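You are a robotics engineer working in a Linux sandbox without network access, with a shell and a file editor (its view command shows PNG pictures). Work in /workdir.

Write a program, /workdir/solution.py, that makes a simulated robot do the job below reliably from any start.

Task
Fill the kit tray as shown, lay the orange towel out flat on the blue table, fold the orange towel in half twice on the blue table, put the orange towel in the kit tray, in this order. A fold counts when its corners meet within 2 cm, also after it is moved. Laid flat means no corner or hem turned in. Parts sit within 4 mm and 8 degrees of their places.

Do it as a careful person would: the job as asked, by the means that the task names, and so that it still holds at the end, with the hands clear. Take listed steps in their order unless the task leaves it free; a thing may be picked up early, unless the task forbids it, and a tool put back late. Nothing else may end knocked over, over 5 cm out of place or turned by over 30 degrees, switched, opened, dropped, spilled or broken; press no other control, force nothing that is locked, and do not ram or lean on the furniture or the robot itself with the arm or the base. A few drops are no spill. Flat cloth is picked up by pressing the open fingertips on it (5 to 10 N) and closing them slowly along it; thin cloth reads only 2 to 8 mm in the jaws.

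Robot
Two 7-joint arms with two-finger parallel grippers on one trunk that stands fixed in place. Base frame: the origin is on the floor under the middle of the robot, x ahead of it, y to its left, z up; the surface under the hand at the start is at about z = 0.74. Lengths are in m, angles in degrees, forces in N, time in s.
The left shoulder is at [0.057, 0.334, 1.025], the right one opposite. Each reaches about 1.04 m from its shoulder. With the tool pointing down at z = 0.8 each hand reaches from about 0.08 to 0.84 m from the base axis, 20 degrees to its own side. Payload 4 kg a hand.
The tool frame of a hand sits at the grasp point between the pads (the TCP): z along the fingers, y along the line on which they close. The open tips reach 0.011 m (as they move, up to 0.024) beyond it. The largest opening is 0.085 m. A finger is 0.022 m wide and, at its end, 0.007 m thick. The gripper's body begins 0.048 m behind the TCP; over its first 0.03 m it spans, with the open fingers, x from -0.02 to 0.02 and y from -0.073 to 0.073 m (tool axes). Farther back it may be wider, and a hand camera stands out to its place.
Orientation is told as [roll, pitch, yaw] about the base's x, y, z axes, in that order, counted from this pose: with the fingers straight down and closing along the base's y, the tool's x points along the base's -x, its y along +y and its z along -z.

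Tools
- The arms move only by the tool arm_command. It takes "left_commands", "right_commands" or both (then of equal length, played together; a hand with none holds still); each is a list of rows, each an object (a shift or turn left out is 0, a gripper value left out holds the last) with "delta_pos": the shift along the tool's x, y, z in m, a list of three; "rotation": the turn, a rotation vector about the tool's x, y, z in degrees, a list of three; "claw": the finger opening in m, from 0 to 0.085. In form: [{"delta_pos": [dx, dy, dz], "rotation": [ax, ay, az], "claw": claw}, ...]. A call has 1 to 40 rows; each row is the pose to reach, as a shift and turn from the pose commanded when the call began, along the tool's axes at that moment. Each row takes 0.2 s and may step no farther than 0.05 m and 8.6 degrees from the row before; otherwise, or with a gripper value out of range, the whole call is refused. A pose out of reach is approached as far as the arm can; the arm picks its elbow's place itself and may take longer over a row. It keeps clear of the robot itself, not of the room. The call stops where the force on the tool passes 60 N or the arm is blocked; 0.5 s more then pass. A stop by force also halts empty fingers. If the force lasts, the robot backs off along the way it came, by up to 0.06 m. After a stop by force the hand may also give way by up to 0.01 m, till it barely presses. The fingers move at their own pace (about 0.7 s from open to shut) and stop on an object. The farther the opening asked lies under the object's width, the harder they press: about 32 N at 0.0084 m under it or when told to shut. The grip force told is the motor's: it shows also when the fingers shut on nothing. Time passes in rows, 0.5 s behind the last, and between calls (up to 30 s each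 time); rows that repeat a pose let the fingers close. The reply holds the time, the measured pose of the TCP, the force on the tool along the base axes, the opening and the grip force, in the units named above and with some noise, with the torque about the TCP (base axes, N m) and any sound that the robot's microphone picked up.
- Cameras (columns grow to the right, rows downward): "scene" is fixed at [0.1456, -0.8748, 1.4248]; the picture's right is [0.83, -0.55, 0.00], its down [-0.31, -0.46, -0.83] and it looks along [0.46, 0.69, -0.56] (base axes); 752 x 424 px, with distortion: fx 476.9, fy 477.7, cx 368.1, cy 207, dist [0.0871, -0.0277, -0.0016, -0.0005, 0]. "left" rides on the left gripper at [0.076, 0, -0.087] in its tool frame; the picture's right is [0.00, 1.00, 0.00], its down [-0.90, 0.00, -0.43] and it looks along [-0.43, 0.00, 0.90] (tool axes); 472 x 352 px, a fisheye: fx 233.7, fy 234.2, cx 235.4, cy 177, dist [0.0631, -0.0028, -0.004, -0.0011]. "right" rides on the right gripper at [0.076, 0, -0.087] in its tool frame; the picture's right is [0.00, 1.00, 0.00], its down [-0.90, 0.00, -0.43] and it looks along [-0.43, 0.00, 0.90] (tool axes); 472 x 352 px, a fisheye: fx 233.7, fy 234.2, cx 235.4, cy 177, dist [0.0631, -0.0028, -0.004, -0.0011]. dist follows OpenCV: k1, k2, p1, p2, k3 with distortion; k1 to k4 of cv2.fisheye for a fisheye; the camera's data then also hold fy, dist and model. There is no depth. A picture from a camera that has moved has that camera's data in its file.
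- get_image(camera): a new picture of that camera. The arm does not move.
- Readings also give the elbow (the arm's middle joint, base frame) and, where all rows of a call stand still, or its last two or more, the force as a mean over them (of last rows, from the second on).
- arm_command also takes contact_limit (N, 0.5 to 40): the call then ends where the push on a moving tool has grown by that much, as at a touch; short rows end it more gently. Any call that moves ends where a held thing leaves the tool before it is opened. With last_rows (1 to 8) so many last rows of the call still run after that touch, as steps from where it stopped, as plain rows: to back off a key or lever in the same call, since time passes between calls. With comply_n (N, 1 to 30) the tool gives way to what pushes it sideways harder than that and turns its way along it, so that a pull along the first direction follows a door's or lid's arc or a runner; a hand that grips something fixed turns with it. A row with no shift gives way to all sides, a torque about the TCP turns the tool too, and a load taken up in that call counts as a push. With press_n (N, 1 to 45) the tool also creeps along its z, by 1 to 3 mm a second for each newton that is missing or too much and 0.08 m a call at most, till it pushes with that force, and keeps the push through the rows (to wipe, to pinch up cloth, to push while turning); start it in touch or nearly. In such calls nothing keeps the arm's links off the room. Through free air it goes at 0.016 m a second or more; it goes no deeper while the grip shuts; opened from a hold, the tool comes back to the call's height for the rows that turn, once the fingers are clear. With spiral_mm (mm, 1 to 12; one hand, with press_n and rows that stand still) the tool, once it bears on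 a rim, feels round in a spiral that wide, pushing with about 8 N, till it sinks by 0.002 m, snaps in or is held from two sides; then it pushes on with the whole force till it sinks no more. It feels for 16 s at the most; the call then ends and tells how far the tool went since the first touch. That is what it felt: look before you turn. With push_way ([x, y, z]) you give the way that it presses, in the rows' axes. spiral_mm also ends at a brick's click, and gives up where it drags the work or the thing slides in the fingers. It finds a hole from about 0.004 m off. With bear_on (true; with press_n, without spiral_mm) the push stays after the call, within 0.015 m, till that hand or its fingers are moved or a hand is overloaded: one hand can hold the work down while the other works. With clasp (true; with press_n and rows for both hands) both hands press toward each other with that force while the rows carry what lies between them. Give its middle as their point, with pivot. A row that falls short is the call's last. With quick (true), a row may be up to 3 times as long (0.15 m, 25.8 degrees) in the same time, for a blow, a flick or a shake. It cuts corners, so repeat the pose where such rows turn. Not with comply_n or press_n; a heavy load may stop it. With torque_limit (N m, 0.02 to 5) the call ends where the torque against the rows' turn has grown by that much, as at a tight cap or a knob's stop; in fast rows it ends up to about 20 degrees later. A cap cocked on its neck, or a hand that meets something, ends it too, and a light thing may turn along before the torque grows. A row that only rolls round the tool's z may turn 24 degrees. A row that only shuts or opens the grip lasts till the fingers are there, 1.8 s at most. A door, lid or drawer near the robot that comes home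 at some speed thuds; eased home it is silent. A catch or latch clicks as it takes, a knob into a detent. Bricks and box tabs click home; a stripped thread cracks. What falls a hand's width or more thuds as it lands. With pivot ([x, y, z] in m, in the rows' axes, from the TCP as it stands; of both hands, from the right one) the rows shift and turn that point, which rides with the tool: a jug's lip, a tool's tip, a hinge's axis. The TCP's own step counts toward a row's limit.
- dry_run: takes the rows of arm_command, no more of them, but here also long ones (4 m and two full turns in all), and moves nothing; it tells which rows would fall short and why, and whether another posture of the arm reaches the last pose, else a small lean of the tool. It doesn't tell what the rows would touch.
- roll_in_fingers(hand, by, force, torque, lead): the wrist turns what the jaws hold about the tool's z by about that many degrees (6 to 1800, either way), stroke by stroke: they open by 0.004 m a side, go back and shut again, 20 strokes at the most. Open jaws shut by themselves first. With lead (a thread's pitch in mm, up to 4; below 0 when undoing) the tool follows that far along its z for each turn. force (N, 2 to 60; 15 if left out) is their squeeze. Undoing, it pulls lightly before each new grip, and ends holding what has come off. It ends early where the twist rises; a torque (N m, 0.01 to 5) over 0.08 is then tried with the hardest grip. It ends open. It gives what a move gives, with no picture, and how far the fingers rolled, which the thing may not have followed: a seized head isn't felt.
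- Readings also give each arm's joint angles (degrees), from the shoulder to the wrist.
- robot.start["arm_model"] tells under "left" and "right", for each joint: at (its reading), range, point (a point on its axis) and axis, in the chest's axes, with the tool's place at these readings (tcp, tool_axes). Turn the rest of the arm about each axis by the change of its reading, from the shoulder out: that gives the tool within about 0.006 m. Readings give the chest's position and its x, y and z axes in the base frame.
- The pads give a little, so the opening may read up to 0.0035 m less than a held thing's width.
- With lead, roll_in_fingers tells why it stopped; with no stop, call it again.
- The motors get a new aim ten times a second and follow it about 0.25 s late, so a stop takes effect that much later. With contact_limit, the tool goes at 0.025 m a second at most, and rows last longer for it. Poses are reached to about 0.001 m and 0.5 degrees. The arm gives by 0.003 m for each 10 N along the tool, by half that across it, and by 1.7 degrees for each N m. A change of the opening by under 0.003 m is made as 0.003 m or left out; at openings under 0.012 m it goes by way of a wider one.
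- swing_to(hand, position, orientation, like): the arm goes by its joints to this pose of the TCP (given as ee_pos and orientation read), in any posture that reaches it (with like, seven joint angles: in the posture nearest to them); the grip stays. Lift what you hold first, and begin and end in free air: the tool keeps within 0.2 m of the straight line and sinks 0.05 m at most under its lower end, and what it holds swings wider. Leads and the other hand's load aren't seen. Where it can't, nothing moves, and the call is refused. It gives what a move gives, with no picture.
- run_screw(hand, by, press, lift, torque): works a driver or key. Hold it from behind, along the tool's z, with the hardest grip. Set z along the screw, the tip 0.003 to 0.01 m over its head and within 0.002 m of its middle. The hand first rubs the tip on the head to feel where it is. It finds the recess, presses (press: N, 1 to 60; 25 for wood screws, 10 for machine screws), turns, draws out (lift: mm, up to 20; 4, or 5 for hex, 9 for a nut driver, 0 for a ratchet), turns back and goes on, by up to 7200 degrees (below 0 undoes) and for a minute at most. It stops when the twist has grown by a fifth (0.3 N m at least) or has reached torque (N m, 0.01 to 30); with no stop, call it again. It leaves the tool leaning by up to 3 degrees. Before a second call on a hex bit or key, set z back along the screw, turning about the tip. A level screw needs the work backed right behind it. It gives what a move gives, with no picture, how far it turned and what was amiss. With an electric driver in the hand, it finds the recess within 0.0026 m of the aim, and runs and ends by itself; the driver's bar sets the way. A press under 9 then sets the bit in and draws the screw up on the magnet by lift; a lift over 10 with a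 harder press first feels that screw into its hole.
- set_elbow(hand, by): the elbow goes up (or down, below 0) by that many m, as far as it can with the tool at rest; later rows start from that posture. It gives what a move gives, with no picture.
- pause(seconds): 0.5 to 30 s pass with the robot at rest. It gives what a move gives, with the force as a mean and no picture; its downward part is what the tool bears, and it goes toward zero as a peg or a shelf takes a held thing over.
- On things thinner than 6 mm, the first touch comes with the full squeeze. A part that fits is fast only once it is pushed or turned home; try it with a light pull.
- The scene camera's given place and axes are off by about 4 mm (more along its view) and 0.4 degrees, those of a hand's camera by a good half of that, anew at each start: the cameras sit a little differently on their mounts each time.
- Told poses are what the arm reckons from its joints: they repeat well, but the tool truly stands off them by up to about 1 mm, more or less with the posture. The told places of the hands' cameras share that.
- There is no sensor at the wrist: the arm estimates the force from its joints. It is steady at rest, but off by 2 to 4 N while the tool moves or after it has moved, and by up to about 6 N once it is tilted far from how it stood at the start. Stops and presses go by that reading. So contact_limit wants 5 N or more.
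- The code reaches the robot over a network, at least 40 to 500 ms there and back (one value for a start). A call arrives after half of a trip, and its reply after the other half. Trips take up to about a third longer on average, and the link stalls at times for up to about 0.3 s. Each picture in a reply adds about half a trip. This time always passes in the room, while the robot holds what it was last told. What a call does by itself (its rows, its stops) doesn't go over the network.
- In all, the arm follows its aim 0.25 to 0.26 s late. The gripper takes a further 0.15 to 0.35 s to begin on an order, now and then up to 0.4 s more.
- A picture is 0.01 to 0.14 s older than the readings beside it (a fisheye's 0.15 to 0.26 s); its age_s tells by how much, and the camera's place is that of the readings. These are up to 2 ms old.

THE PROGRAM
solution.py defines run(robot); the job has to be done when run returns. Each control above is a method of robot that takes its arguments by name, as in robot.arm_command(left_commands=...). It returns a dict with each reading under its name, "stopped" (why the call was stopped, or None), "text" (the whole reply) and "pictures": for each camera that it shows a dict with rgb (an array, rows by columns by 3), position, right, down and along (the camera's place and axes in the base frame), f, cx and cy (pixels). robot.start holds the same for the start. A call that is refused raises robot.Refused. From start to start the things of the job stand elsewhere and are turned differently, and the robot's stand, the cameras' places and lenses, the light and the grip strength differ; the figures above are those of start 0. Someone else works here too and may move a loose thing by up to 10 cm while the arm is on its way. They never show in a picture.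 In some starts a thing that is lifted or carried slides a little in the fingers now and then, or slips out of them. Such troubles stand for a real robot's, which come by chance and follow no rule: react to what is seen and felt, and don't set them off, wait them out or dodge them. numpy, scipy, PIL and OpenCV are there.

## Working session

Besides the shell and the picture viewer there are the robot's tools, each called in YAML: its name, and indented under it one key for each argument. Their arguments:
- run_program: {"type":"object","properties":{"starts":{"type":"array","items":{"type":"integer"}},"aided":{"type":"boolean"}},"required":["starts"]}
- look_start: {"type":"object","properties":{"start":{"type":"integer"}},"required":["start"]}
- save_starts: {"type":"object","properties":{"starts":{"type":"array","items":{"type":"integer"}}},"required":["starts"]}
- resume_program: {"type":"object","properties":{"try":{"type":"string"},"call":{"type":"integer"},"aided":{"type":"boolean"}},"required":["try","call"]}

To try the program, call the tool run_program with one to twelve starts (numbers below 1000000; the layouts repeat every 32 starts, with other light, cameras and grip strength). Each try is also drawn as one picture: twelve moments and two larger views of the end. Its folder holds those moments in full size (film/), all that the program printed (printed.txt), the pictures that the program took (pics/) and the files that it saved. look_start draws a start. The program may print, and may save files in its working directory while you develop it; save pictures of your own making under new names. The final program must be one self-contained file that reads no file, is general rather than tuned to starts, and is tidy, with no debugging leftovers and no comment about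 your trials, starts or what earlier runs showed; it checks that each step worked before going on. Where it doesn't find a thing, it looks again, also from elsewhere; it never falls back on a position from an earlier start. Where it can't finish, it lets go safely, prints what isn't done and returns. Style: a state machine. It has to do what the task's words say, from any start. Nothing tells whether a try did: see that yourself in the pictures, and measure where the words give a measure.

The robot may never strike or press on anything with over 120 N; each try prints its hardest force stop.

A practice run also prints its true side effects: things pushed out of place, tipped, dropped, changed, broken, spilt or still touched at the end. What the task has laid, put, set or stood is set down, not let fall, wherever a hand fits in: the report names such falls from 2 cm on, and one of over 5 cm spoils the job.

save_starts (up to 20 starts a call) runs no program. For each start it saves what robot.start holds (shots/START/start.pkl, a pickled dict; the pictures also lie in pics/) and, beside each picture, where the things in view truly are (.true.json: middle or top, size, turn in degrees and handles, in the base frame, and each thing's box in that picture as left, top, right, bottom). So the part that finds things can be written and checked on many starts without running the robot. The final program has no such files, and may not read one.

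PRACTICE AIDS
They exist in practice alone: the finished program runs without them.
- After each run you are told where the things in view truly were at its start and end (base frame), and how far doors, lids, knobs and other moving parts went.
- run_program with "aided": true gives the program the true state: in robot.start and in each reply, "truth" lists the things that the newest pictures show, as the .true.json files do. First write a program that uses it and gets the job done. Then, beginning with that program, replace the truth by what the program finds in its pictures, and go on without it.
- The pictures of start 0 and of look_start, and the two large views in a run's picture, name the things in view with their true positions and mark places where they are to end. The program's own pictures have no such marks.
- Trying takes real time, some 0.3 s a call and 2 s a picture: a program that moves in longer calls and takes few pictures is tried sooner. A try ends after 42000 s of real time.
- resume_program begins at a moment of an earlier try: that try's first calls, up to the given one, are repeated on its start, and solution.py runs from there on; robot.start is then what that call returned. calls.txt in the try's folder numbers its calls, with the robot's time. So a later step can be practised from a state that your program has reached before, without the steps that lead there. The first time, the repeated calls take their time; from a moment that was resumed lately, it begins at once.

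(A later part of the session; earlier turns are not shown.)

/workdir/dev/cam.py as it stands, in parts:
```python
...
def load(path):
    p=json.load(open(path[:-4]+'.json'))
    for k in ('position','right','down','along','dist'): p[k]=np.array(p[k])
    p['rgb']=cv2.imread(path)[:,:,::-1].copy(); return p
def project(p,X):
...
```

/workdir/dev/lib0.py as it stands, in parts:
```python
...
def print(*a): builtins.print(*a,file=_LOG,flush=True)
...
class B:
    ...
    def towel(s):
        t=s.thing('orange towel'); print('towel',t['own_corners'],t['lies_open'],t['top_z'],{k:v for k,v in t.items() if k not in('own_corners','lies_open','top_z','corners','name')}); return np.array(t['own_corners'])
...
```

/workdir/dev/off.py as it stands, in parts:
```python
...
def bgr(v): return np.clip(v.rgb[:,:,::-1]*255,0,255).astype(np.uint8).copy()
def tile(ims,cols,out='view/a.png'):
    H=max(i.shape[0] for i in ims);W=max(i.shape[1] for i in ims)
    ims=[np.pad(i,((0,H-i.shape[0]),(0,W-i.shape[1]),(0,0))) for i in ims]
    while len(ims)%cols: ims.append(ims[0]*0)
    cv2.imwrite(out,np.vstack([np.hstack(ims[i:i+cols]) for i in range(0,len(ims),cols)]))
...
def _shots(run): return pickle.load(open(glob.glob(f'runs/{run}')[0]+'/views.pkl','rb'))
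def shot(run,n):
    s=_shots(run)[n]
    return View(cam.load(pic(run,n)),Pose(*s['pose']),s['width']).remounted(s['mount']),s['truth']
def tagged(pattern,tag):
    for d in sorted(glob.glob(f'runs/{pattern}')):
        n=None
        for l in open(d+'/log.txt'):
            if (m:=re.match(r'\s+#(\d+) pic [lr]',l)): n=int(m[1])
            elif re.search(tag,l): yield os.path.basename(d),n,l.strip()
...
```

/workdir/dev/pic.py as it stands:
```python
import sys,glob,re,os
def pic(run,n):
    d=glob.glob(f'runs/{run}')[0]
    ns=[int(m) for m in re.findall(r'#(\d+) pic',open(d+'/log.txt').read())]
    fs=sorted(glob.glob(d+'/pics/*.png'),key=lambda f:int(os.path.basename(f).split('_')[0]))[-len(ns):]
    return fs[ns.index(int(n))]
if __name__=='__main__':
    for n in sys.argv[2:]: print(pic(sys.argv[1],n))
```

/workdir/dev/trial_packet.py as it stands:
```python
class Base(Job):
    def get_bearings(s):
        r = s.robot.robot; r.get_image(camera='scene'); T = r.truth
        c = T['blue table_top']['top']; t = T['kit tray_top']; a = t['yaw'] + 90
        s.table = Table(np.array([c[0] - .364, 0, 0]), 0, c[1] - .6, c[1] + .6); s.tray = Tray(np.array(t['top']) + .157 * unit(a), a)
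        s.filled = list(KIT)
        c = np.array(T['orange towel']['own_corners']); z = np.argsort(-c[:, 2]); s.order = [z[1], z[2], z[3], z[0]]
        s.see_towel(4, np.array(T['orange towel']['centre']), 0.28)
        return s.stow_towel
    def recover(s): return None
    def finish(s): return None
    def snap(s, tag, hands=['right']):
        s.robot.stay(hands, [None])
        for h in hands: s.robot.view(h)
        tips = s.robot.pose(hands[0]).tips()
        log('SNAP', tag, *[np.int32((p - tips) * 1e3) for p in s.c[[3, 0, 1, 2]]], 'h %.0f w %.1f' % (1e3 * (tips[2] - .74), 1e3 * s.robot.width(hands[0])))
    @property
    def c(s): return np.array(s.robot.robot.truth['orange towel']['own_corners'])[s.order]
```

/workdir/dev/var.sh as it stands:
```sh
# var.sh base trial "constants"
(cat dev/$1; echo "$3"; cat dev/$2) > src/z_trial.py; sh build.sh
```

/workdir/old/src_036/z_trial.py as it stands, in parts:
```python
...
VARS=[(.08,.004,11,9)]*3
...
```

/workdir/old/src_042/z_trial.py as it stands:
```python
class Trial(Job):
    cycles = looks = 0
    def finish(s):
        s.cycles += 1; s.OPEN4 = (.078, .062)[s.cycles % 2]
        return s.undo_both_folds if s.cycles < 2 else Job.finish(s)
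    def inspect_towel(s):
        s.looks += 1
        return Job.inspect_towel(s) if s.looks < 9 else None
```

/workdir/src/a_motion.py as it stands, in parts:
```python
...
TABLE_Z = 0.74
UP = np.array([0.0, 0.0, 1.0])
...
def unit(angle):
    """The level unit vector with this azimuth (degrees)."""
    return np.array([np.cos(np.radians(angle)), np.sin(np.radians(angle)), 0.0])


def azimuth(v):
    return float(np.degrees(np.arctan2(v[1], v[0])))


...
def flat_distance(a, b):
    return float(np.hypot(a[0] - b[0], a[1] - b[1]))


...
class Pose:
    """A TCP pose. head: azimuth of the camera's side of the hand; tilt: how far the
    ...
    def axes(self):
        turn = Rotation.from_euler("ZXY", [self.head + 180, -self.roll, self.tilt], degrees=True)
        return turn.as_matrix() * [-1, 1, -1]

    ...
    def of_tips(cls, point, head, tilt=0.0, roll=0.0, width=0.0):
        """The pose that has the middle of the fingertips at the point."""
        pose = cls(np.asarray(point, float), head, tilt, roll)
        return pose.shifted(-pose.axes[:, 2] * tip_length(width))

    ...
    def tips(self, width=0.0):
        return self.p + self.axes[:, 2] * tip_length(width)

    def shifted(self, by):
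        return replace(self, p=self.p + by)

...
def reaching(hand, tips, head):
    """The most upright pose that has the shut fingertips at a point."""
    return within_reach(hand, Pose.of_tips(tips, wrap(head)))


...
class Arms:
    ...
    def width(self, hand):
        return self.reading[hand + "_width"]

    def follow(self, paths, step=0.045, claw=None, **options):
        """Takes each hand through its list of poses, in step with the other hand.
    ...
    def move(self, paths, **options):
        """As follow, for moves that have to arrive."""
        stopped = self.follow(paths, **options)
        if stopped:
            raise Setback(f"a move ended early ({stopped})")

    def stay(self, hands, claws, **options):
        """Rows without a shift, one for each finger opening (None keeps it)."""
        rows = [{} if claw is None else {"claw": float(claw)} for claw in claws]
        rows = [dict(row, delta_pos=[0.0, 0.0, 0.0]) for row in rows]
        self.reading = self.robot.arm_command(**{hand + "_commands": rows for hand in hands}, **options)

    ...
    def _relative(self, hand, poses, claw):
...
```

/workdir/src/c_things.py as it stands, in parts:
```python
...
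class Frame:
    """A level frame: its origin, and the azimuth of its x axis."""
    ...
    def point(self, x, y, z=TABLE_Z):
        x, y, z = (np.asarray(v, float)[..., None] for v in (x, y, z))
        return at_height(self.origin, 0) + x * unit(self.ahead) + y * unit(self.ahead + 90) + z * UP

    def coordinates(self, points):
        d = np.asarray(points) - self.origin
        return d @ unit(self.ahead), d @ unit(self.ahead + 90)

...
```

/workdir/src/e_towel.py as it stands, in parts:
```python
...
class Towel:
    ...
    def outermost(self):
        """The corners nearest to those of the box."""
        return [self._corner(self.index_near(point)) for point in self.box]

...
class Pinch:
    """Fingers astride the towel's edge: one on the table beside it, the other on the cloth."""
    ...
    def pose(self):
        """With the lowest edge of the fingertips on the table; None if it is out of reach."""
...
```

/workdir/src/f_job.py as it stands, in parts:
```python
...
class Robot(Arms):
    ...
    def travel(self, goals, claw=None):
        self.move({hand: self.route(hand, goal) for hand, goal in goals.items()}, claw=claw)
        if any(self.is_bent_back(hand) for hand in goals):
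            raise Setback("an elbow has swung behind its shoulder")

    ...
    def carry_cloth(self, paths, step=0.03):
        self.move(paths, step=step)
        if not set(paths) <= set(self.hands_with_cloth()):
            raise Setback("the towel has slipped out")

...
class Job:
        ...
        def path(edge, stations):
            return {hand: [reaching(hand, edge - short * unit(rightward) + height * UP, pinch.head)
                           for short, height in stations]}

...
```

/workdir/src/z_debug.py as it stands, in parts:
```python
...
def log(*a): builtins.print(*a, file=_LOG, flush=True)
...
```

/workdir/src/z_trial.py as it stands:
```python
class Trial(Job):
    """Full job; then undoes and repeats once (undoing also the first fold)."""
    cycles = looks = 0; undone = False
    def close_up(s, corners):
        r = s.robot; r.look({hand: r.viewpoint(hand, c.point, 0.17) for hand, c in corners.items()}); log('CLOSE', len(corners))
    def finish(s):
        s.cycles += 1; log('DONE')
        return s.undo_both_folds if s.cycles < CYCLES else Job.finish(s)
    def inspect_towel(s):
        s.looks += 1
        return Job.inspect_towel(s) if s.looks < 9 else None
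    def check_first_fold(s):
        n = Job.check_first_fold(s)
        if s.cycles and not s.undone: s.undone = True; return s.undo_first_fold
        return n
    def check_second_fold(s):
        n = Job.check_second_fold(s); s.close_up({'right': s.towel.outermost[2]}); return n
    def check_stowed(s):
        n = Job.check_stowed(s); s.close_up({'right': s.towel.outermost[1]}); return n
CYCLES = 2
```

```bash
cd /workdir && for d in runs/043_*; do echo -n "${d:14} "; grep -m1 -B2 '^GAP' $d/log.txt | sed 's/.*F \(\[[^]]*\]\).*/\1/' | tr '\n' ' '; grep -m1 -A4 '^GAP' $d/log.txt | grep ' r \[' | sed 's/.*F \(\[[^]]*\] w [0-9.-]* [0-9.]*\).*/\1/' | tr '\n' ' '; echo; done; cat dev/tv.py; grep -h 'FLAT?' runs/043_start{0,52,45,47}/log.txt | awk 'length>0' | grep -v '\[ *[12]\?[0-9][0-9] ' | cut -c1-80
```

```text
0 [-1.8, -1.1, 0.8] [-1.7, -0.6, -0.5] GAP 0.149 0.0041 0.0027 [0.1, -0.1, 0.9] w 0.0009 0.0 
12 [1.8, -1.5, -0.2] [0.0, -0.7, -0.2] GAP 0.148 0.0045 0.0024 [1.1, 0.0, -0.6] w 0.0024 32.0 [0.3, -0.3, 2.3] w 0.0024 31.7 
13 
37 [2.3, -0.4, -0.5] [0.7, 1.7, 0.4] GAP 0.147 0.0047 0.0023 [0.2, 0.5, 1.9] w 0.0023 30.5 [0.3, 0.4, 3.7] w 0.0023 30.2 
38 [0.9, 1.7, 0.8] [2.1, -1.8, 1.3] GAP 0.147 0.0032 0.0028 [1.4, -0.6, -0.2] w 0.0028 12.9 [1.2, -1.3, 1.1] w 0.0028 12.9 
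41 [1.3, -1.2, -1.5] [-0.2, 4.0, -2.6] GAP 0.146 0.0059 0.003 [-0.5, 0.3, -1.3] w 0.003 25.4 [-0.1, -0.1, -0.2] w 0.0022 25.8 
45 [2.8, -2.0, 0.1] [-1.5, 0.2, -0.3] GAP 0.148 0.0043 0.0025 [0.1, -0.3, 0.5] w 0.0025 40.8 [-0.3, 1.2, -0.1] w 0.0025 41.1 
46 [-1.2, -1.1, 0.7] [-0.9, -1.7, 0.8] GAP 0.147 0.0048 0.0029 [1.0, -1.6, -1.0] w 0.002 6.5 [-0.1, -1.4, -0.2] w 0.0 0.1 
47 [-0.3, -0.3, 0.4] [0.4, 0.5, -0.1] GAP 0.148 0.004 0.0025 [0.4, 1.7, -0.4] w 0.0025 33.5 [0.6, 1.0, -0.5] w 0.0025 33.9 
48 [-1.6, -1.6, 0.4] [-0.4, 1.7, 1.8] GAP 0.149 0.004 0.0027 [2.3, 0.0, 0.1] w 0.0024 31.2 [1.3, 0.6, 1.4] w 0.0024 30.8 
52 [1.6, 0.1, -1.0] [2.5, -0.2, 1.4] GAP 0.148 0.0045 0.0027 [1.6, 0.0, 0.7] w 0.0 0.1 
53 [-0.1, -2.6, 1.7] [-0.3, 0.7, -0.2] GAP 0.149 0.004 0.0024 [-0.9, 1.0, 0.5] w 0.0024 37.9 [-0.2, -0.2, 2.2] w 0.0024 37.8 
# tv.py pattern[:i,j..] ... -> top views of the towel at each TOWEL line
exec(open('dev/off.py').read())
ims=[]; cell=float(os.environ.get('CELL',.002))
for arg in sys.argv[1:]:
    pat,_,idx=arg.partition(':')
    for d in sorted(glob.glob('runs/'+pat)):
        L=list(tagged(os.path.basename(d),'^TOWEL'))
        for i in (map(int,idx.split(',')) if idx else range(len(L))):
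            if i>=len(L): continue
            run,n,l=L[i]; ns=sorted(_shots(run)); v,T=shot(run,n); v0,_=shot(run,ns[ns.index(n)-1])
            m=re.search(r'TABLE (\S+) (\S+) (\S+) (\S+)',open(d+'/log.txt').read())
            if m: tb=Frame(np.array([float(m[1]),float(m[2]),0]),float(m[3])); lane=float(m[4])
            else: c=np.array(T['blue table_top']['top']); tb=Frame(np.array([c[0]-.364,0,0]),0); lane=max(0,c[1]+.105)
            x,y=np.mgrid[.46:-.04:-cell,lane+.3:lane-.3:-cell]; g=tb.point(x,y,.743)
            im=np.where((v.labels_at(g)==UNSEEN)[...,None],v0.sample(bgr(v0),g),v.sample(bgr(v),g))
            for j,c in enumerate(T['orange towel']['own_corners'] if T else []):
                a,b=tb.coordinates(c); cv2.circle(im,(int((lane+.3-b)/cell),int((.46-a)/cell)),3,(0,255,0),-1)
            cv2.putText(im,'%s:%d'%(run,i),(2,12),0,.45,(0,0,0)); ims.append(im)
tile(ims,min(len(ims),int(os.environ.get('COLS',5))))
FLAT? [335 299 344 342] [447 485] [3.1 0.8 0.6 0.7]
FLAT? [344 343 341 338] [479 487] [0.8 0.7 1.1 0.5]
FLAT? [342 340 341 339] [481 482] [0.8 0.7 1.4 0.9]
FLAT? [311 341 305 292] [443 439] [0.5 0.6 1.5 8.4]
FLAT? [340 339 341 344] [478 486] [1.1 1.1 0.6 0.8]
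FLAT? [341 335 341 344] [479 484] [1.1 1.  0.8 0.6]
FLAT? [343 331 338 342] [475 483] [1.7 1.1 0.8 0.7]
FLAT? [339 337 305 340] [474 460] [1.3 1.2 1.2 0.4]
FLAT? [343 330 338 344] [479 480] [0.6 1.2 0.8 0.4]
FLAT? [342 333 339 342] [478 482] [1.5 1.3 0.6 0.7]
FLAT? [342 333 303 331] [446 478] [0.6 0.8 3.  0.8]
FLAT? [343 332 304 329] [450 474] [1.  1.1 3.3 0.9]
FLAT? [341 339 306 328] [455 474] [0.6 0.9 4.5 0.8]
```

```bash
cd /workdir && rm -f view/a.png; COLS=4 python3 dev/tv.py 043_start0:0,3 043_start52:0,3 043_start46:0 043_start45:9 043_start47:9,10
```

```text
(no output)
```

View /workdir/view/a.png

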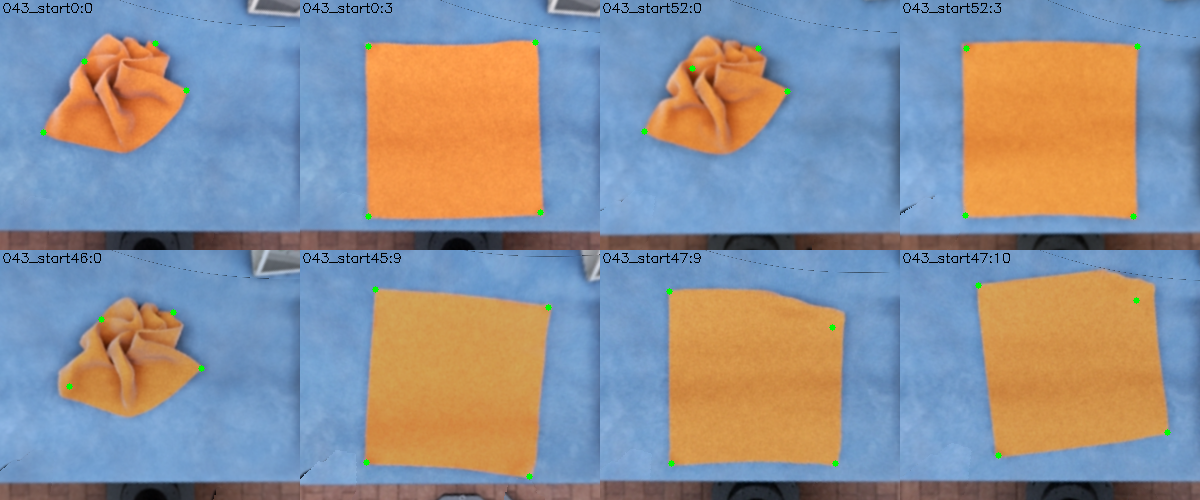

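```bash
cd /workdir && rm -f view/a.png; cat > /tmp/v.py <<'E'
exec(open('dev/off.py').read())
ims=[]
for s in (12,0,38,48):
    run='043_start%d'%s; t=open('runs/%s/log.txt'%run).read(); t=t[t.index('STATE stow'):]
    n=int(re.findall(r'#(\d+) pic',t)[1]); v,T=shot(run,n); c=np.array(T['orange towel']['own_corners']); px=v.project(c)
    x0,y0,Z=155,160,2.2; im=cv2.resize(bgr(v)[y0:y0+150,x0:x0+160],None,fx=Z,fy=Z,interpolation=cv2.INTER_CUBIC)
    o=np.argsort(-c[:,2]); print(s,np.int32(1e3*(c[o]-v.pose.tips())@v.pose.axes).tolist())
    for p,col in zip(px[o],[(255,255,255),(0,255,0),(255,0,0),(255,255,0)]): cv2.circle(im,tuple(np.int32((p-[x0,y0]+.5)*Z)),2,col,-1)
    ims.append(im)
tile(ims,4)
E
python3 /tmp/v.py
```

```text
12 [[13, -2, -32], [-2, 2, -10], [-1, 2, -6], [8, 3, 0]]
0 [[13, -3, -29], [-1, 2, -11], [0, 2, -5], [7, 4, 1]]
38 [[5, -2, -36], [-2, 2, -12], [-2, 3, -7], [0, 4, 0]]
48 [[5, -2, -33], [0, 3, -11], [-7, 3, -8], [3, 4, 0]]
```

View /workdir/view/a.png

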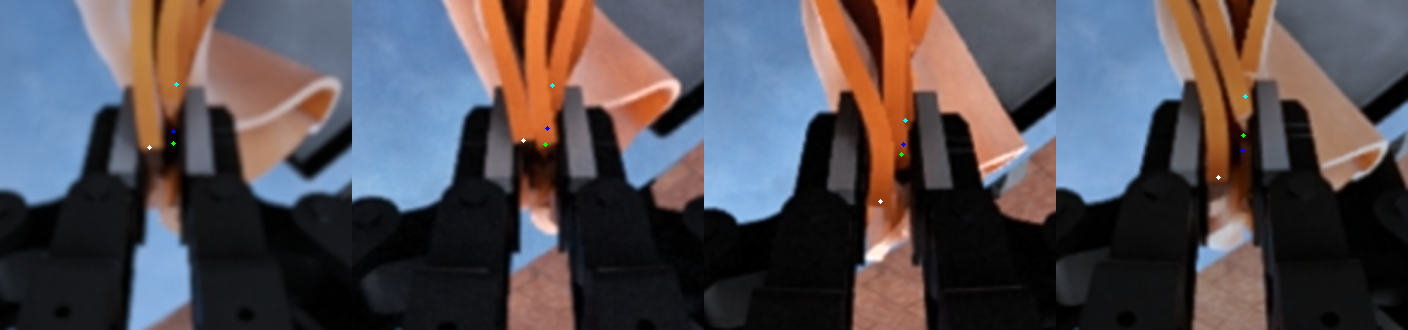

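```bash
cd /workdir
python3 - <<'E'
import pickle
print(pickle.load(open('/workdir/runs/043_start12/views.pkl','rb'))[357]['mount'].round(5).tolist())
E
sed -n '357,359p' runs/043_start12/calls.txt | cut -c1-100
cat > dev/scoop_var.py <<'E'
class Trial(Base):
    def scoop(s, hand, anchor, inward, head, tilt, claws, press):
        r = s.robot
        poses = [s.scoop_pose(anchor, inward, head, tilt, w) for w in claws]
        rows = r._relative(hand, [*poses, poses[-1]], None)
        rows = [dict(row, claw=float(c)) for row, c in zip(rows, [*claws[1:], claws[-1], claws[-1]])]
        o = dict(press_n=press, push_way=(-UP @ r.pose(hand).axes).tolist()) if press else {}
        r.reading = r.robot.arm_command(**{hand + '_commands': rows}, **o)
    def scoop_pose(s, anchor, inward, head, tilt, w):
        w = max(w, .011); roll = np.clip(np.degrees(np.arcsin(min(1, H / (w + .007)))), R0, R1); a = np.radians(roll)
        return Pose.of_tips(anchor - w / 2 * (np.cos(a) * unit(inward) + np.sin(a) * UP), head, tilt, roll, w)
    def inner_tip(s, hand, inward):
        p = s.robot.pose(hand); w = s.robot.width(hand); y = p.axes[:, 1]
        return p.tips(w) + w / 2 * y * np.sign(y @ unit(inward))
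    def stow_towel(self):
        robot, hand, tray, box = self.robot, "right", self.tray, self.towel.box
        inward = azimuth(box[0] - box[1]) + 45
        pinch = Pinch(hand, self.towel.outermost[2].point + SIDEWAYS * unit(inward - 90), inward, inward - 90, OPENING, .004, R0)
        robot.travel({hand: pinch.pose.shifted(0.025 * UP)}, claw=OPENING); self.snap('above')
        robot.follow({hand: [pinch.pose.shifted(0.003 * UP)]}, step=0.005, contact_limit=12)
        robot.stay([hand], [None] * 4, press_n=PRESS)
        claws = np.linspace(OPENING, 0, int(OPENING / STEP) + 1)
        self.scoop(hand, self.inner_tip(hand, inward), inward, pinch.head, pinch.pose.tilt, claws, PRESS); self.snap('pinched')
        tips = robot.pose(hand).tips(); last = 0.01 - flat_distance(tips, box.mean(0)); head = tray.ahead - 45
        at = lambda along, height: tray.bed_middle + along * unit(head + 90) + height * UP
        robot.carry_cloth({hand: [reaching(hand, tips + 0.12 * unit(inward) + 0.25 * UP, pinch.head)] + [reaching(hand, at(last + .165, .26), head)] * 2}, step=.018)
        self.snap('over')
        anchor = at(last + .005, LAND)
        robot.carry_cloth({hand: [reaching(hand, at(last + .163, .185), head), self.scoop_pose(anchor, head + 90, head, 0, 0)]}, step=.018)
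        if RPRESS: robot.stay([hand], [None] * 3, press_n=RPRESS, push_way=(-UP @ robot.pose(hand).axes).tolist())
        self.scoop(hand, self.inner_tip(hand, head + 90), head + 90, head, 0, claws[claws > .011][::-1], RPRESS)
        robot.move({hand: [robot.pose(hand).shifted(0.08 * UP)]}, step=0.02); self.snap('gone')
        c = self.c; f = Frame(c[3], tray.ahead - 90)
        log('RESULT', *['(%.0f %.0f)' % tuple(1e3 * np.array(f.coordinates(p))) for p in c[:3]], 'MAX %.0f' % (1e3 * max(flat_distance(a, b) for a in c for b in c)), 'z', np.int32(1e3 * (c[[3, 0, 1, 2], 2] - .744)))
E
sh dev/var.sh trial_packet.py scoop_var.py "OPENING,H,R0,R1,PRESS,STEP,SIDEWAYS,LAND,RPRESS=.064,.012,10,36,10,.003,0,.022,8"
```

```text
[0.00204, 0.004, -0.00416, -0.12286, 0.06875, -0.02437]
357 827.0 s get_image
358 830.2 s arm_command
359 831.1 s arm_command
```

resume_program:
  try: "043_start12"
  call: 357
  aided: true

```text
start 12: the program ran to its end; ended at 829 s after 2 calls; force stops 0; side effects: none; picture: runs/044_start12/film.png
truly, at the start (base frame, m): gloss bottle middle [0.583, 0.283, 0.798], turned 81.0 degrees; rain repellent bottle middle [0.732, 0.223, 0.783], turned 79.0 degrees; scent vial middle [0.554, 0.095, 0.773], turned -8.0 degrees; wax pot middle [0.506, 0.17, 0.764], turned 90.0 degrees; applicator block middle [0.761, 0.288, 0.766], turned 90.0 degrees; orange towel middle [0.767, 0.047, 0.76], its own corners [[0.814, 0.124, 0.744], [0.853, -0.023, 0.745], [0.767, -0.088, 0.758], [0.677, 0.193, 0.743]], 35% lying open; blue table top [0.844, -0.11, 0.74], turned -90.0 degrees; kit tray top [0.645, -0.445, 0.744], turned -90.0 degrees; kit tray middle [0.68, -0.445, 0.756], turned -90.0 degrees
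truly, at the end (base frame, m): gloss bottle middle [0.801, -0.349, 0.806], turned 35.0 degrees; rain repellent bottle middle [0.802, -0.397, 0.791], turned 117.0 degrees; scent vial middle [0.801, -0.439, 0.781], turned -8.0 degrees; wax pot middle [0.801, -0.49, 0.772], turned 101.0 degrees; applicator block middle [0.802, -0.546, 0.774], turned 90.0 degrees; orange towel middle [0.623, -0.098, 0.751], its own corners [[0.7, -0.177, 0.761], [0.703, -0.181, 0.743], [0.695, -0.184, 0.748], [0.699, -0.191, 0.751]], 27% lying open; blue table top [0.844, -0.11, 0.74], turned -90.0 degrees; kit tray top [0.645, -0.446, 0.744], turned -90.0 degrees; kit tray middle [0.68, -0.446, 0.756], turned -90.0 degrees; folded t-shirt middle [0.715, 0.878, 0.769], turned -89.0 degrees
```

```bash
cd /workdir; cat > dev/last.sh <<'E'
d=$(ls -d runs/* | tail -1); echo $d $(grep -h '^OPENING' $d/solution.py | cut -d= -f2); grep -h 'SNAP [po]\|RESULT\|SETB\|Error\|line ' $d/log.txt | cut -c1-150
E
sh dev/last.sh; grep TOWEL runs/044*/log.txt
```

```text
runs/044_start12 .064,.012,10,36,10,.003,0,.022,8
SETBACK the right hand cannot look there
```

```bash
cd /workdir && sed -i "s/s.see_towel(4, np.array(T\['orange towel'\]\['centre'\]), 0.28)/s.robot.mount_error['right'] = np.array(MOUNT); s.see_towel(at_height(T['orange towel']['centre'], .74), 0.28, 4)/" dev/trial_packet.py; echo 'MOUNT=[0.00204, 0.004, -0.00416, -0.12286, 0.06875, -0.02437]' >> dev/trial_packet.py; sh dev/var.sh trial_packet.py scoop_var.py "OPENING,H,R0,R1,PRESS,STEP,SIDEWAYS,LAND,RPRESS=.064,.012,10,36,10,.003,0,.022,8"
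```

```text
(no output)
```

resume_program:
  try: "043_start12"
  call: 357
  aided: true

```text
start 12: the program ran to its end; ended at 876 s after 25 calls; force stops 0; side effects: none; picture: runs/045_start12/film.png
truly, at the start (base frame, m): gloss bottle middle [0.583, 0.283, 0.798], turned 81.0 degrees; rain repellent bottle middle [0.732, 0.223, 0.783], turned 79.0 degrees; scent vial middle [0.554, 0.095, 0.773], turned -8.0 degrees; wax pot middle [0.506, 0.17, 0.764], turned 90.0 degrees; applicator block middle [0.761, 0.288, 0.766], turned 90.0 degrees; orange towel middle [0.767, 0.047, 0.76], its own corners [[0.814, 0.124, 0.744], [0.853, -0.023, 0.745], [0.767, -0.088, 0.758], [0.677, 0.193, 0.743]], 35% lying open; blue table top [0.844, -0.11, 0.74], turned -90.0 degrees; kit tray top [0.645, -0.445, 0.744], turned -90.0 degrees; kit tray middle [0.68, -0.445, 0.756], turned -90.0 degrees
truly, at the end (base frame, m): gloss bottle middle [0.801, -0.349, 0.806], turned 35.0 degrees; rain repellent bottle middle [0.802, -0.397, 0.791], turned 117.0 degrees; scent vial middle [0.801, -0.439, 0.781], turned -8.0 degrees; wax pot middle [0.801, -0.49, 0.772], turned 101.0 degrees; applicator block middle [0.802, -0.546, 0.774], turned 90.0 degrees; orange towel middle [0.66, -0.427, 0.76], its own corners [[0.592, -0.525, 0.759], [0.682, -0.528, 0.747], [0.586, -0.513, 0.747], [0.574, -0.518, 0.747]], 27% lying open; blue table top [0.844, -0.11, 0.74], turned -90.0 degrees; kit tray top [0.645, -0.446, 0.744], turned -90.0 degrees; kit tray middle [0.68, -0.446, 0.756], turned -90.0 degrees; folded t-shirt middle [0.715, 0.878, 0.769], turned -89.0 degrees
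```

```bash
cd /workdir; sh dev/last.sh; grep 'press_n' runs/045*/log.txt | cut -c1-250
```

```text
runs/045_start12 .064,.012,10,36,10,.003,0,.022,8
SNAP pinched [20 -8 31] [ 5 -7  6] [ 4 -3  2] [ 9  3 -1] h 7 w 9.6
SNAP over [ 9 -5 36] [-4  1 12] [-3  0  7] [ -31 -134 -245] h 253 w 7.5
RESULT (-7 -18) (-12 -6) (3 90) MAX 108 z [15  3  3  3]
   #13 845.3 r [0.6855, -0.1737, 0.7641] [-10.1, 0.1, -138.6] F [-1.2, -2.4, 9.1] w 0.0651 2.7 q [20, 67, 29, 49, -36, 76, 47] {'press_n': 10} 
   #14 850.6 r [0.674, -0.1599, 0.7669] [-36.1, 0.3, -138.5] F [-0.8, -0.1, 12.0] w 0.0096 30.0 q [3, 89, 17, 4, -46, 110, 35] {'press_n': 10} 
   #21 867.7 r [0.5961, -0.4944, 0.7714] [-36.4, 0.0, 135.0] F [1.0, -0.2, 5.5] w 0.0081 24.4 q [-21, 54, 24, 96, -74, 58, 47] {'press_n': 8} 
   #22 872.2 r [0.5863, -0.505, 0.7657] [-10.2, 0.2, 135.3] F [3.1, 1.7, 8.0] w 0.0627 2.3 q [-2, 54, 39, 89, -53, 54, 18] {'press_n': 8} 
```

```bash
cd /workdir && rm -f view/a.png; cat > dev/sn.py <<'E'
# sn.py regex [run] -> zoomed SNAP pictures round the fingertips
exec(open('dev/off.py').read())
ims=[]
for run in sys.argv[2:] or [os.path.basename(sorted(glob.glob('runs/*'))[-1])]:
  for run,n,l in tagged(run,'^SNAP ('+sys.argv[1]+')'):
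    v,T=shot(run,n); c=np.array(T['orange towel']['own_corners']); px=v.project(c)
    x0,y0,Z=135,130,float(os.environ.get('Z',2)); im=cv2.resize(bgr(v)[y0:y0+160,x0:x0+200],None,fx=Z,fy=Z,interpolation=cv2.INTER_CUBIC)
    for p,col in zip(px[np.argsort(-c[:,2])],[(255,255,255),(0,255,0),(255,0,0),(255,255,0)]): cv2.circle(im,tuple(np.int32((p-[x0,y0]+.5)*Z)),2,col,-1)
    cv2.putText(im,run[:3]+' '+l.split()[1],(2,12),0,.45,(0,0,0)); ims.append(im)
tile(ims,min(len(ims),3))
E
python3 dev/sn.py 'pin|over|gone'
```

```text
(no output)
```

View /workdir/view/a.png

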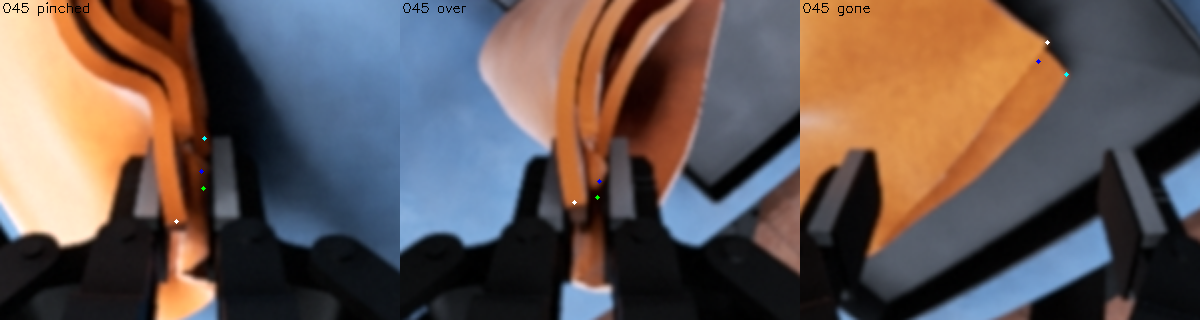

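```bash
cd /workdir && python3 - <<'E'
s=open('dev/scoop_var.py').read()
s=s.replace("        robot.move({hand: [robot.pose(hand).shifted(0.08 * UP)]}","""        self.snap('open')
        if SWEEP: robot.move({hand: [reaching(hand, robot.pose(hand).tips() - SWEEP * unit(head + 90) - SINK * UP, head)]}, step=.01)
        robot.move({hand: [robot.pose(hand).shifted(0.08 * UP)]}""").replace("self.snap('over')","self.snap('over'); globals().update(R0=RR, R1=RR)")
open('dev/scoop_var.py','w').write(s)
E
cat > dev/sv.sh <<'E'
sh dev/var.sh trial_packet.py scoop_var.py "OPENING,H,R0,R1,PRESS,STEP,SIDEWAYS,LAND,RPRESS,RR,SWEEP,SINK=$1"
E
sh dev/sv.sh .064,.012,14,14,9,.004,0,.032,0,0,.045,.01
```

```text
(no output)
```

resume_program:
  try: "043_start12"
  call: 357
  aided: true

```text
start 12: the program ran to its end; ended at 874 s after 27 calls; force stops 0; side effects: none; picture: runs/046_start12/film.png
truly, at the start (base frame, m): gloss bottle middle [0.583, 0.283, 0.798], turned 81.0 degrees; rain repellent bottle middle [0.732, 0.223, 0.783], turned 79.0 degrees; scent vial middle [0.554, 0.095, 0.773], turned -8.0 degrees; wax pot middle [0.506, 0.17, 0.764], turned 90.0 degrees; applicator block middle [0.761, 0.288, 0.766], turned 90.0 degrees; orange towel middle [0.767, 0.047, 0.76], its own corners [[0.814, 0.124, 0.744], [0.853, -0.023, 0.745], [0.767, -0.088, 0.758], [0.677, 0.193, 0.743]], 35% lying open; blue table top [0.844, -0.11, 0.74], turned -90.0 degrees; kit tray top [0.645, -0.445, 0.744], turned -90.0 degrees; kit tray middle [0.68, -0.445, 0.756], turned -90.0 degrees
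truly, at the end (base frame, m): gloss bottle middle [0.797, -0.351, 0.806], turned 35.0 degrees; rain repellent bottle middle [0.798, -0.4, 0.791], turned 117.0 degrees; scent vial middle [0.797, -0.441, 0.781], turned -8.0 degrees; wax pot middle [0.797, -0.492, 0.772], turned 101.0 degrees; applicator block middle [0.797, -0.549, 0.774], turned 90.0 degrees; orange towel middle [0.641, -0.458, 0.756], its own corners [[0.568, -0.539, 0.764], [0.567, -0.533, 0.747], [0.553, -0.534, 0.751], [0.551, -0.534, 0.757]], 27% lying open; blue table top [0.844, -0.11, 0.74], turned -90.0 degrees; kit tray top [0.64, -0.448, 0.744], turned -90.0 degrees; kit tray middle [0.675, -0.448, 0.756], turned -90.0 degrees; folded t-shirt middle [0.715, 0.878, 0.769], turned -89.0 degrees
```

```bash
cd /workdir && sh dev/last.sh; sh dev/sv.sh .082,.012,8,8,12,.004,0,.032,0,0,.05,.01
```

```text
runs/046_start12 .064,.012,14,14,9,.004,0,.032,0,0,.045,.01
SNAP pinched [ 8  0 33] [ 2 -5  8] [ 3 -3  4] [8 2 0] h 9 w 9.9
SNAP over [ 6 -4 33] [-5  0 10] [-3  0  6] [ 3 -7  1] h 254 w 8.4
SNAP open [ -4 -19   3] [-20 -13  -8] [-18 -14 -14] [ -5 -14 -18] h 25 w 64.8
RESULT (-5 -17) (-5 -15) (-6 -1) MAX 18 z [20 13  7  3]
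```

resume_program:
  try: "043_start12"
  call: 357
  aided: true

```text
start 12: the program ran to its end; ended at 875 s after 27 calls; force stops 0; side effects: none; picture: runs/047_start12/film.png
truly, at the start (base frame, m): gloss bottle middle [0.583, 0.283, 0.798], turned 81.0 degrees; rain repellent bottle middle [0.732, 0.223, 0.783], turned 79.0 degrees; scent vial middle [0.554, 0.095, 0.773], turned -8.0 degrees; wax pot middle [0.506, 0.17, 0.764], turned 90.0 degrees; applicator block middle [0.761, 0.288, 0.766], turned 90.0 degrees; orange towel middle [0.767, 0.047, 0.76], its own corners [[0.814, 0.124, 0.744], [0.853, -0.023, 0.745], [0.767, -0.088, 0.758], [0.677, 0.193, 0.743]], 35% lying open; blue table top [0.844, -0.11, 0.74], turned -90.0 degrees; kit tray top [0.645, -0.445, 0.744], turned -90.0 degrees; kit tray middle [0.68, -0.445, 0.756], turned -90.0 degrees
truly, at the end (base frame, m): gloss bottle middle [0.795, -0.352, 0.806], turned 35.0 degrees; rain repellent bottle middle [0.796, -0.401, 0.791], turned 116.0 degrees; scent vial middle [0.795, -0.442, 0.781], turned -8.0 degrees; wax pot middle [0.795, -0.493, 0.772], turned 101.0 degrees; applicator block middle [0.795, -0.55, 0.774], turned 90.0 degrees; orange towel middle [0.643, -0.445, 0.756], its own corners [[0.579, -0.536, 0.764], [0.577, -0.537, 0.747], [0.567, -0.533, 0.75], [0.561, -0.531, 0.757]], 27% lying open; blue table top [0.844, -0.11, 0.74], turned -90.0 degrees; kit tray top [0.638, -0.449, 0.744], turned -90.0 degrees; kit tray middle [0.673, -0.449, 0.756], turned -90.0 degrees; folded t-shirt middle [0.715, 0.878, 0.769], turned -89.0 degrees
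```

```bash
cd /workdir; sh dev/last.sh
```

```text
runs/047_start12 .082,.012,8,8,12,.004,0,.032,0,0,.05,.01
SNAP pinched [14 -2 46] [ 4 -4 13] [ 4 -3  9] [10  3  0] h 9 w 11.7
SNAP over [ 4 -4 51] [-6  1 14] [-4 -1 10] [ 2 -8  2] h 251 w 10.5
SNAP open [ -1 -28   3] [-18 -24  -3] [-12 -25 -10] [ -2 -30 -13] h 21 w 82.5
RESULT (-5 -18) (-3 -12) (1 -2) MAX 19 z [20 13  6  3]
```

```bash
cd /workdir
cat > dev/stroke_var.py <<'E'
class Trial(Base):
    def stow_towel(self):
      for ALONG, IN, HEIGHT, BY in VARS:
        robot, hand, box = self.robot, "right", self.towel.box
        f = Frame(box[2], azimuth(box[0] - box[1]) - 90)
        at = lambda y, z: reaching(hand, f.point(-IN, y, TABLE_Z + z), f.ahead)
        robot.travel({hand: at(ALONG, .05)}, claw=0.0)
        robot.move({hand: [at(ALONG, HEIGHT)] * 2}, step=.008)
        robot.move({hand: [at(ALONG - BY, HEIGHT)] * 2 + [at(ALONG - BY, .05)]}, step=.004); self.snap('gone')
        c = self.c; f = Frame(c[3], f.ahead)
        log('RESULT', *['(%.0f %.0f)' % tuple(1e3 * np.array(f.coordinates(p))) for p in c[:3]], np.int32(c[2] * 1e3), 'z', np.int32(1e3 * (c[[3, 0, 1, 2], 2] - .74)))
E
sh dev/var.sh trial_packet.py stroke_var.py "VARS=[(.06,.04,.021,.008),(.06,.04,.018,.008),(.06,.04,.018,.008)]"
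```

```text
(no output)
```

resume_program:
  try: "043_start12"
  call: 357
  aided: true

```text
start 12: the program ran to its end; ended at 863 s after 23 calls; force stops 0; side effects: none; picture: runs/048_start12/film.png
truly, at the start (base frame, m): gloss bottle middle [0.583, 0.283, 0.798], turned 81.0 degrees; rain repellent bottle middle [0.732, 0.223, 0.783], turned 79.0 degrees; scent vial middle [0.554, 0.095, 0.773], turned -8.0 degrees; wax pot middle [0.506, 0.17, 0.764], turned 90.0 degrees; applicator block middle [0.761, 0.288, 0.766], turned 90.0 degrees; orange towel middle [0.767, 0.047, 0.76], its own corners [[0.814, 0.124, 0.744], [0.853, -0.023, 0.745], [0.767, -0.088, 0.758], [0.677, 0.193, 0.743]], 35% lying open; blue table top [0.844, -0.11, 0.74], turned -90.0 degrees; kit tray top [0.645, -0.445, 0.744], turned -90.0 degrees; kit tray middle [0.68, -0.445, 0.756], turned -90.0 degrees
truly, at the end (base frame, m): gloss bottle middle [0.801, -0.349, 0.806], turned 35.0 degrees; rain repellent bottle middle [0.802, -0.397, 0.791], turned 117.0 degrees; scent vial middle [0.801, -0.439, 0.781], turned -8.0 degrees; wax pot middle [0.801, -0.49, 0.772], turned 101.0 degrees; applicator block middle [0.802, -0.546, 0.774], turned 90.0 degrees; orange towel middle [0.625, -0.108, 0.751], its own corners [[0.696, -0.192, 0.761], [0.699, -0.197, 0.743], [0.691, -0.199, 0.748], [0.694, -0.206, 0.751]], 27% lying open; blue table top [0.844, -0.11, 0.74], turned -90.0 degrees; kit tray top [0.645, -0.446, 0.744], turned -90.0 degrees; kit tray middle [0.68, -0.446, 0.756], turned -90.0 degrees; kit carton middle [1.08, 0.01, 0.8], turned -73.0 degrees; folded t-shirt middle [0.715, 0.878, 0.769], turned -89.0 degrees
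```

```bash
cd /workdir; sh dev/last.sh; grep -h 'TOWEL' runs/048*/log.txt; grep -h ' r \[' runs/048*/log.txt | tail -12 | cut -c1-100
```

```text
runs/048_start12
RESULT (-0 -14) (-5 -7) (3 -4) [ 703 -181  743] z [21 11  8  3]
RESULT (-1 -14) (-5 -7) (3 -5) [ 702 -190  743] z [21 11  8  3]
RESULT (-1 -14) (-5 -7) (3 -5) [ 699 -197  743] z [21 11  8  3]
TOWEL4 area 0.25 size 183 174 (-0 -14) (-5 -7) (3 -4) MAX 14 z [21 11  8  3]
   #9 839.6 r [0.6683, -0.1329, 0.8133] [-0.2, 0.0, 176.6] F [1.2, 0.4, -0.4] w 0.0 25.8 q [34, 61, 
   #10 841.3 r [0.6672, -0.1336, 0.7854] [-0.1, 0.1, 176.6] F [0.2, 1.0, 0.0] w 0.0 25.9 q [34, 63, 
   #11 844.2 r [0.668, -0.1407, 0.8148] [0.3, 0.1, 176.1] F [1.8, 0.2, -0.3] w 0.0 25.7 q [34, 61, 4
   #12 845.1 r [0.6679, -0.1409, 0.8143] [0.3, 0.0, 176.1] F [1.8, 0.1, -0.5] w 0.0 26.1 q [34, 61, 
   #14 848.2 r [0.6675, -0.1337, 0.8152] [-0.1, 0.1, 176.5] F [1.6, 0.0, -0.8] w 0.0 26.2 q [35, 61,
   #15 850.1 r [0.6673, -0.1331, 0.782] [-0.1, 0.1, 176.5] F [0.2, 1.1, 0.5] w 0.0 25.3 q [34, 63, 4
   #16 853.4 r [0.6678, -0.1409, 0.8138] [-0.2, -0.3, 176.5] F [0.1, -1.7, -1.1] w 0.0 25.8 q [34, 6
   #17 854.3 r [0.6677, -0.1408, 0.8136] [-0.2, -0.3, 176.6] F [0.2, -1.7, -1.1] w 0.0 26.0 q [34, 6
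   #19 857.3 r [0.6677, -0.133, 0.8138] [0.2, -0.1, 176.2] F [1.6, -0.4, -1.4] w 0.0 26.0 q [35, 62,
   #20 859.0 r [0.668, -0.1342, 0.7827] [0.2, -0.1, 176.1] F [0.7, 0.1, 0.3] w 0.0 25.6 q [34, 64, 4
   #21 862.1 r [0.6669, -0.1406, 0.8146] [-0.3, 0.1, 176.7] F [0.2, 0.2, -0.1] w 0.0 25.0 q [34, 61,
   #22 863.0 r [0.6669, -0.141, 0.8143] [-0.3, 0.1, 176.6] F [0.3, -0.1, 0.0] w 0.0 26.2 q [34, 61, 
```

```bash
cd /workdir; grep -A4 'STATE nudge' runs/043_start13/log.txt | sed -n '2,4p;8,10p' | cut -c1-170; cat > /tmp/t.py <<'E'
exec(open('dev/off.py').read())
log=print
L=list(tagged('043_start13','scent close'))
for run,n,l in L[-14:]:
    t=_shots(run)[n]['truth']; print(n,t['scent vial']['centre'],t['scent vial']['yaw'],t['kit tray_top']['top'][:2],end=' | ')
ims=[]
for i in (-13,-1):
    v,T=shot(run,L[i][1]); ims.append(bgr(v))
tile(ims,2)
E
rm -f view/a.png; python3 /tmp/t.py
```

```text
   #218 437.9 r [0.655, -0.1925, 0.7974] [0.0, -0.2, -93.6] F [-2.7, -0.5, -0.7] w 0.009 0.1 q [-5, 61, -41, 66, 39, 66, 50]  
   #219 440.0 r [0.6549, -0.1934, 0.7858] [0.0, -0.2, -93.6] F [-1.9, -1.5, 1.9] w 0.009 0.4 q [-5, 62, -40, 66, 40, 65, 50] {'contact_limit': 7} ["stopped in row 7 (righ
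   #220 442.2 r [0.6557, -0.1799, 0.7862] [0.2, -0.2, -93.6] F [-1.8, -1.1, 6.2] w 0.009 0.2 q [-3, 62, -40, 65, 39, 65, 49] {'press_n': 6} 
   #227 458.1 r [0.6545, -0.1898, 0.7979] [-0.1, -0.1, -92.8] F [-2.2, -1.2, -1.9] w 0.007 0.1 q [-3, 60, -37, 66, 35, 65, 53]  
   #228 460.1 r [0.6541, -0.1903, 0.7859] [-0.1, -0.1, -92.9] F [-2.3, 0.5, -1.3] w 0.007 0.1 q [-3, 61, -36, 66, 36, 64, 52] {'contact_limit': 7} ["stopped in row 7 (rig
   #229 462.4 r [0.6561, -0.1769, 0.7863] [0.2, -0.1, -92.9] F [-2.3, 2.0, 6.3] w 0.007 0.0 q [-1, 61, -36, 65, 36, 64, 52] {'press_n': 6} 
170 [0.602, -0.001, 0.773] 151.0 [0.645, -0.345] | 195 [0.656, -0.198, 0.751] -94.0 [0.645, -0.345] | 217 [0.656, -0.198, 0.751] -94.0 [0.646, -0.344] | 226 [0.657, -0.194, 0.751] -94.0 [0.646, -0.344] | 235 [0.658, -0.197, 0.751] -94.0 [0.646, -0.344] | 244 [0.658, -0.195, 0.751] -94.0 [0.646, -0.344] | 253 [0.658, -0.203, 0.751] 86.0 [0.646, -0.344] | 262 [0.658, -0.201, 0.751] 86.0 [0.646, -0.344] | 271 [0.659, -0.199, 0.751] 86.0 [0.646, -0.344] | 280 [0.659, -0.2, 0.751] 86.0 [0.646, -0.344] | 289 [0.66, -0.197, 0.751] -94.0 [0.646, -0.344] | 298 [0.659, -0.192, 0.751] -94.0 [0.646, -0.344] | 307 [0.661, -0.174, 0.751] -94.0 [0.646, -0.344] | 324 [0.606, -0.002, 0.751] -89.0 [0.646, -0.344] | 
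```

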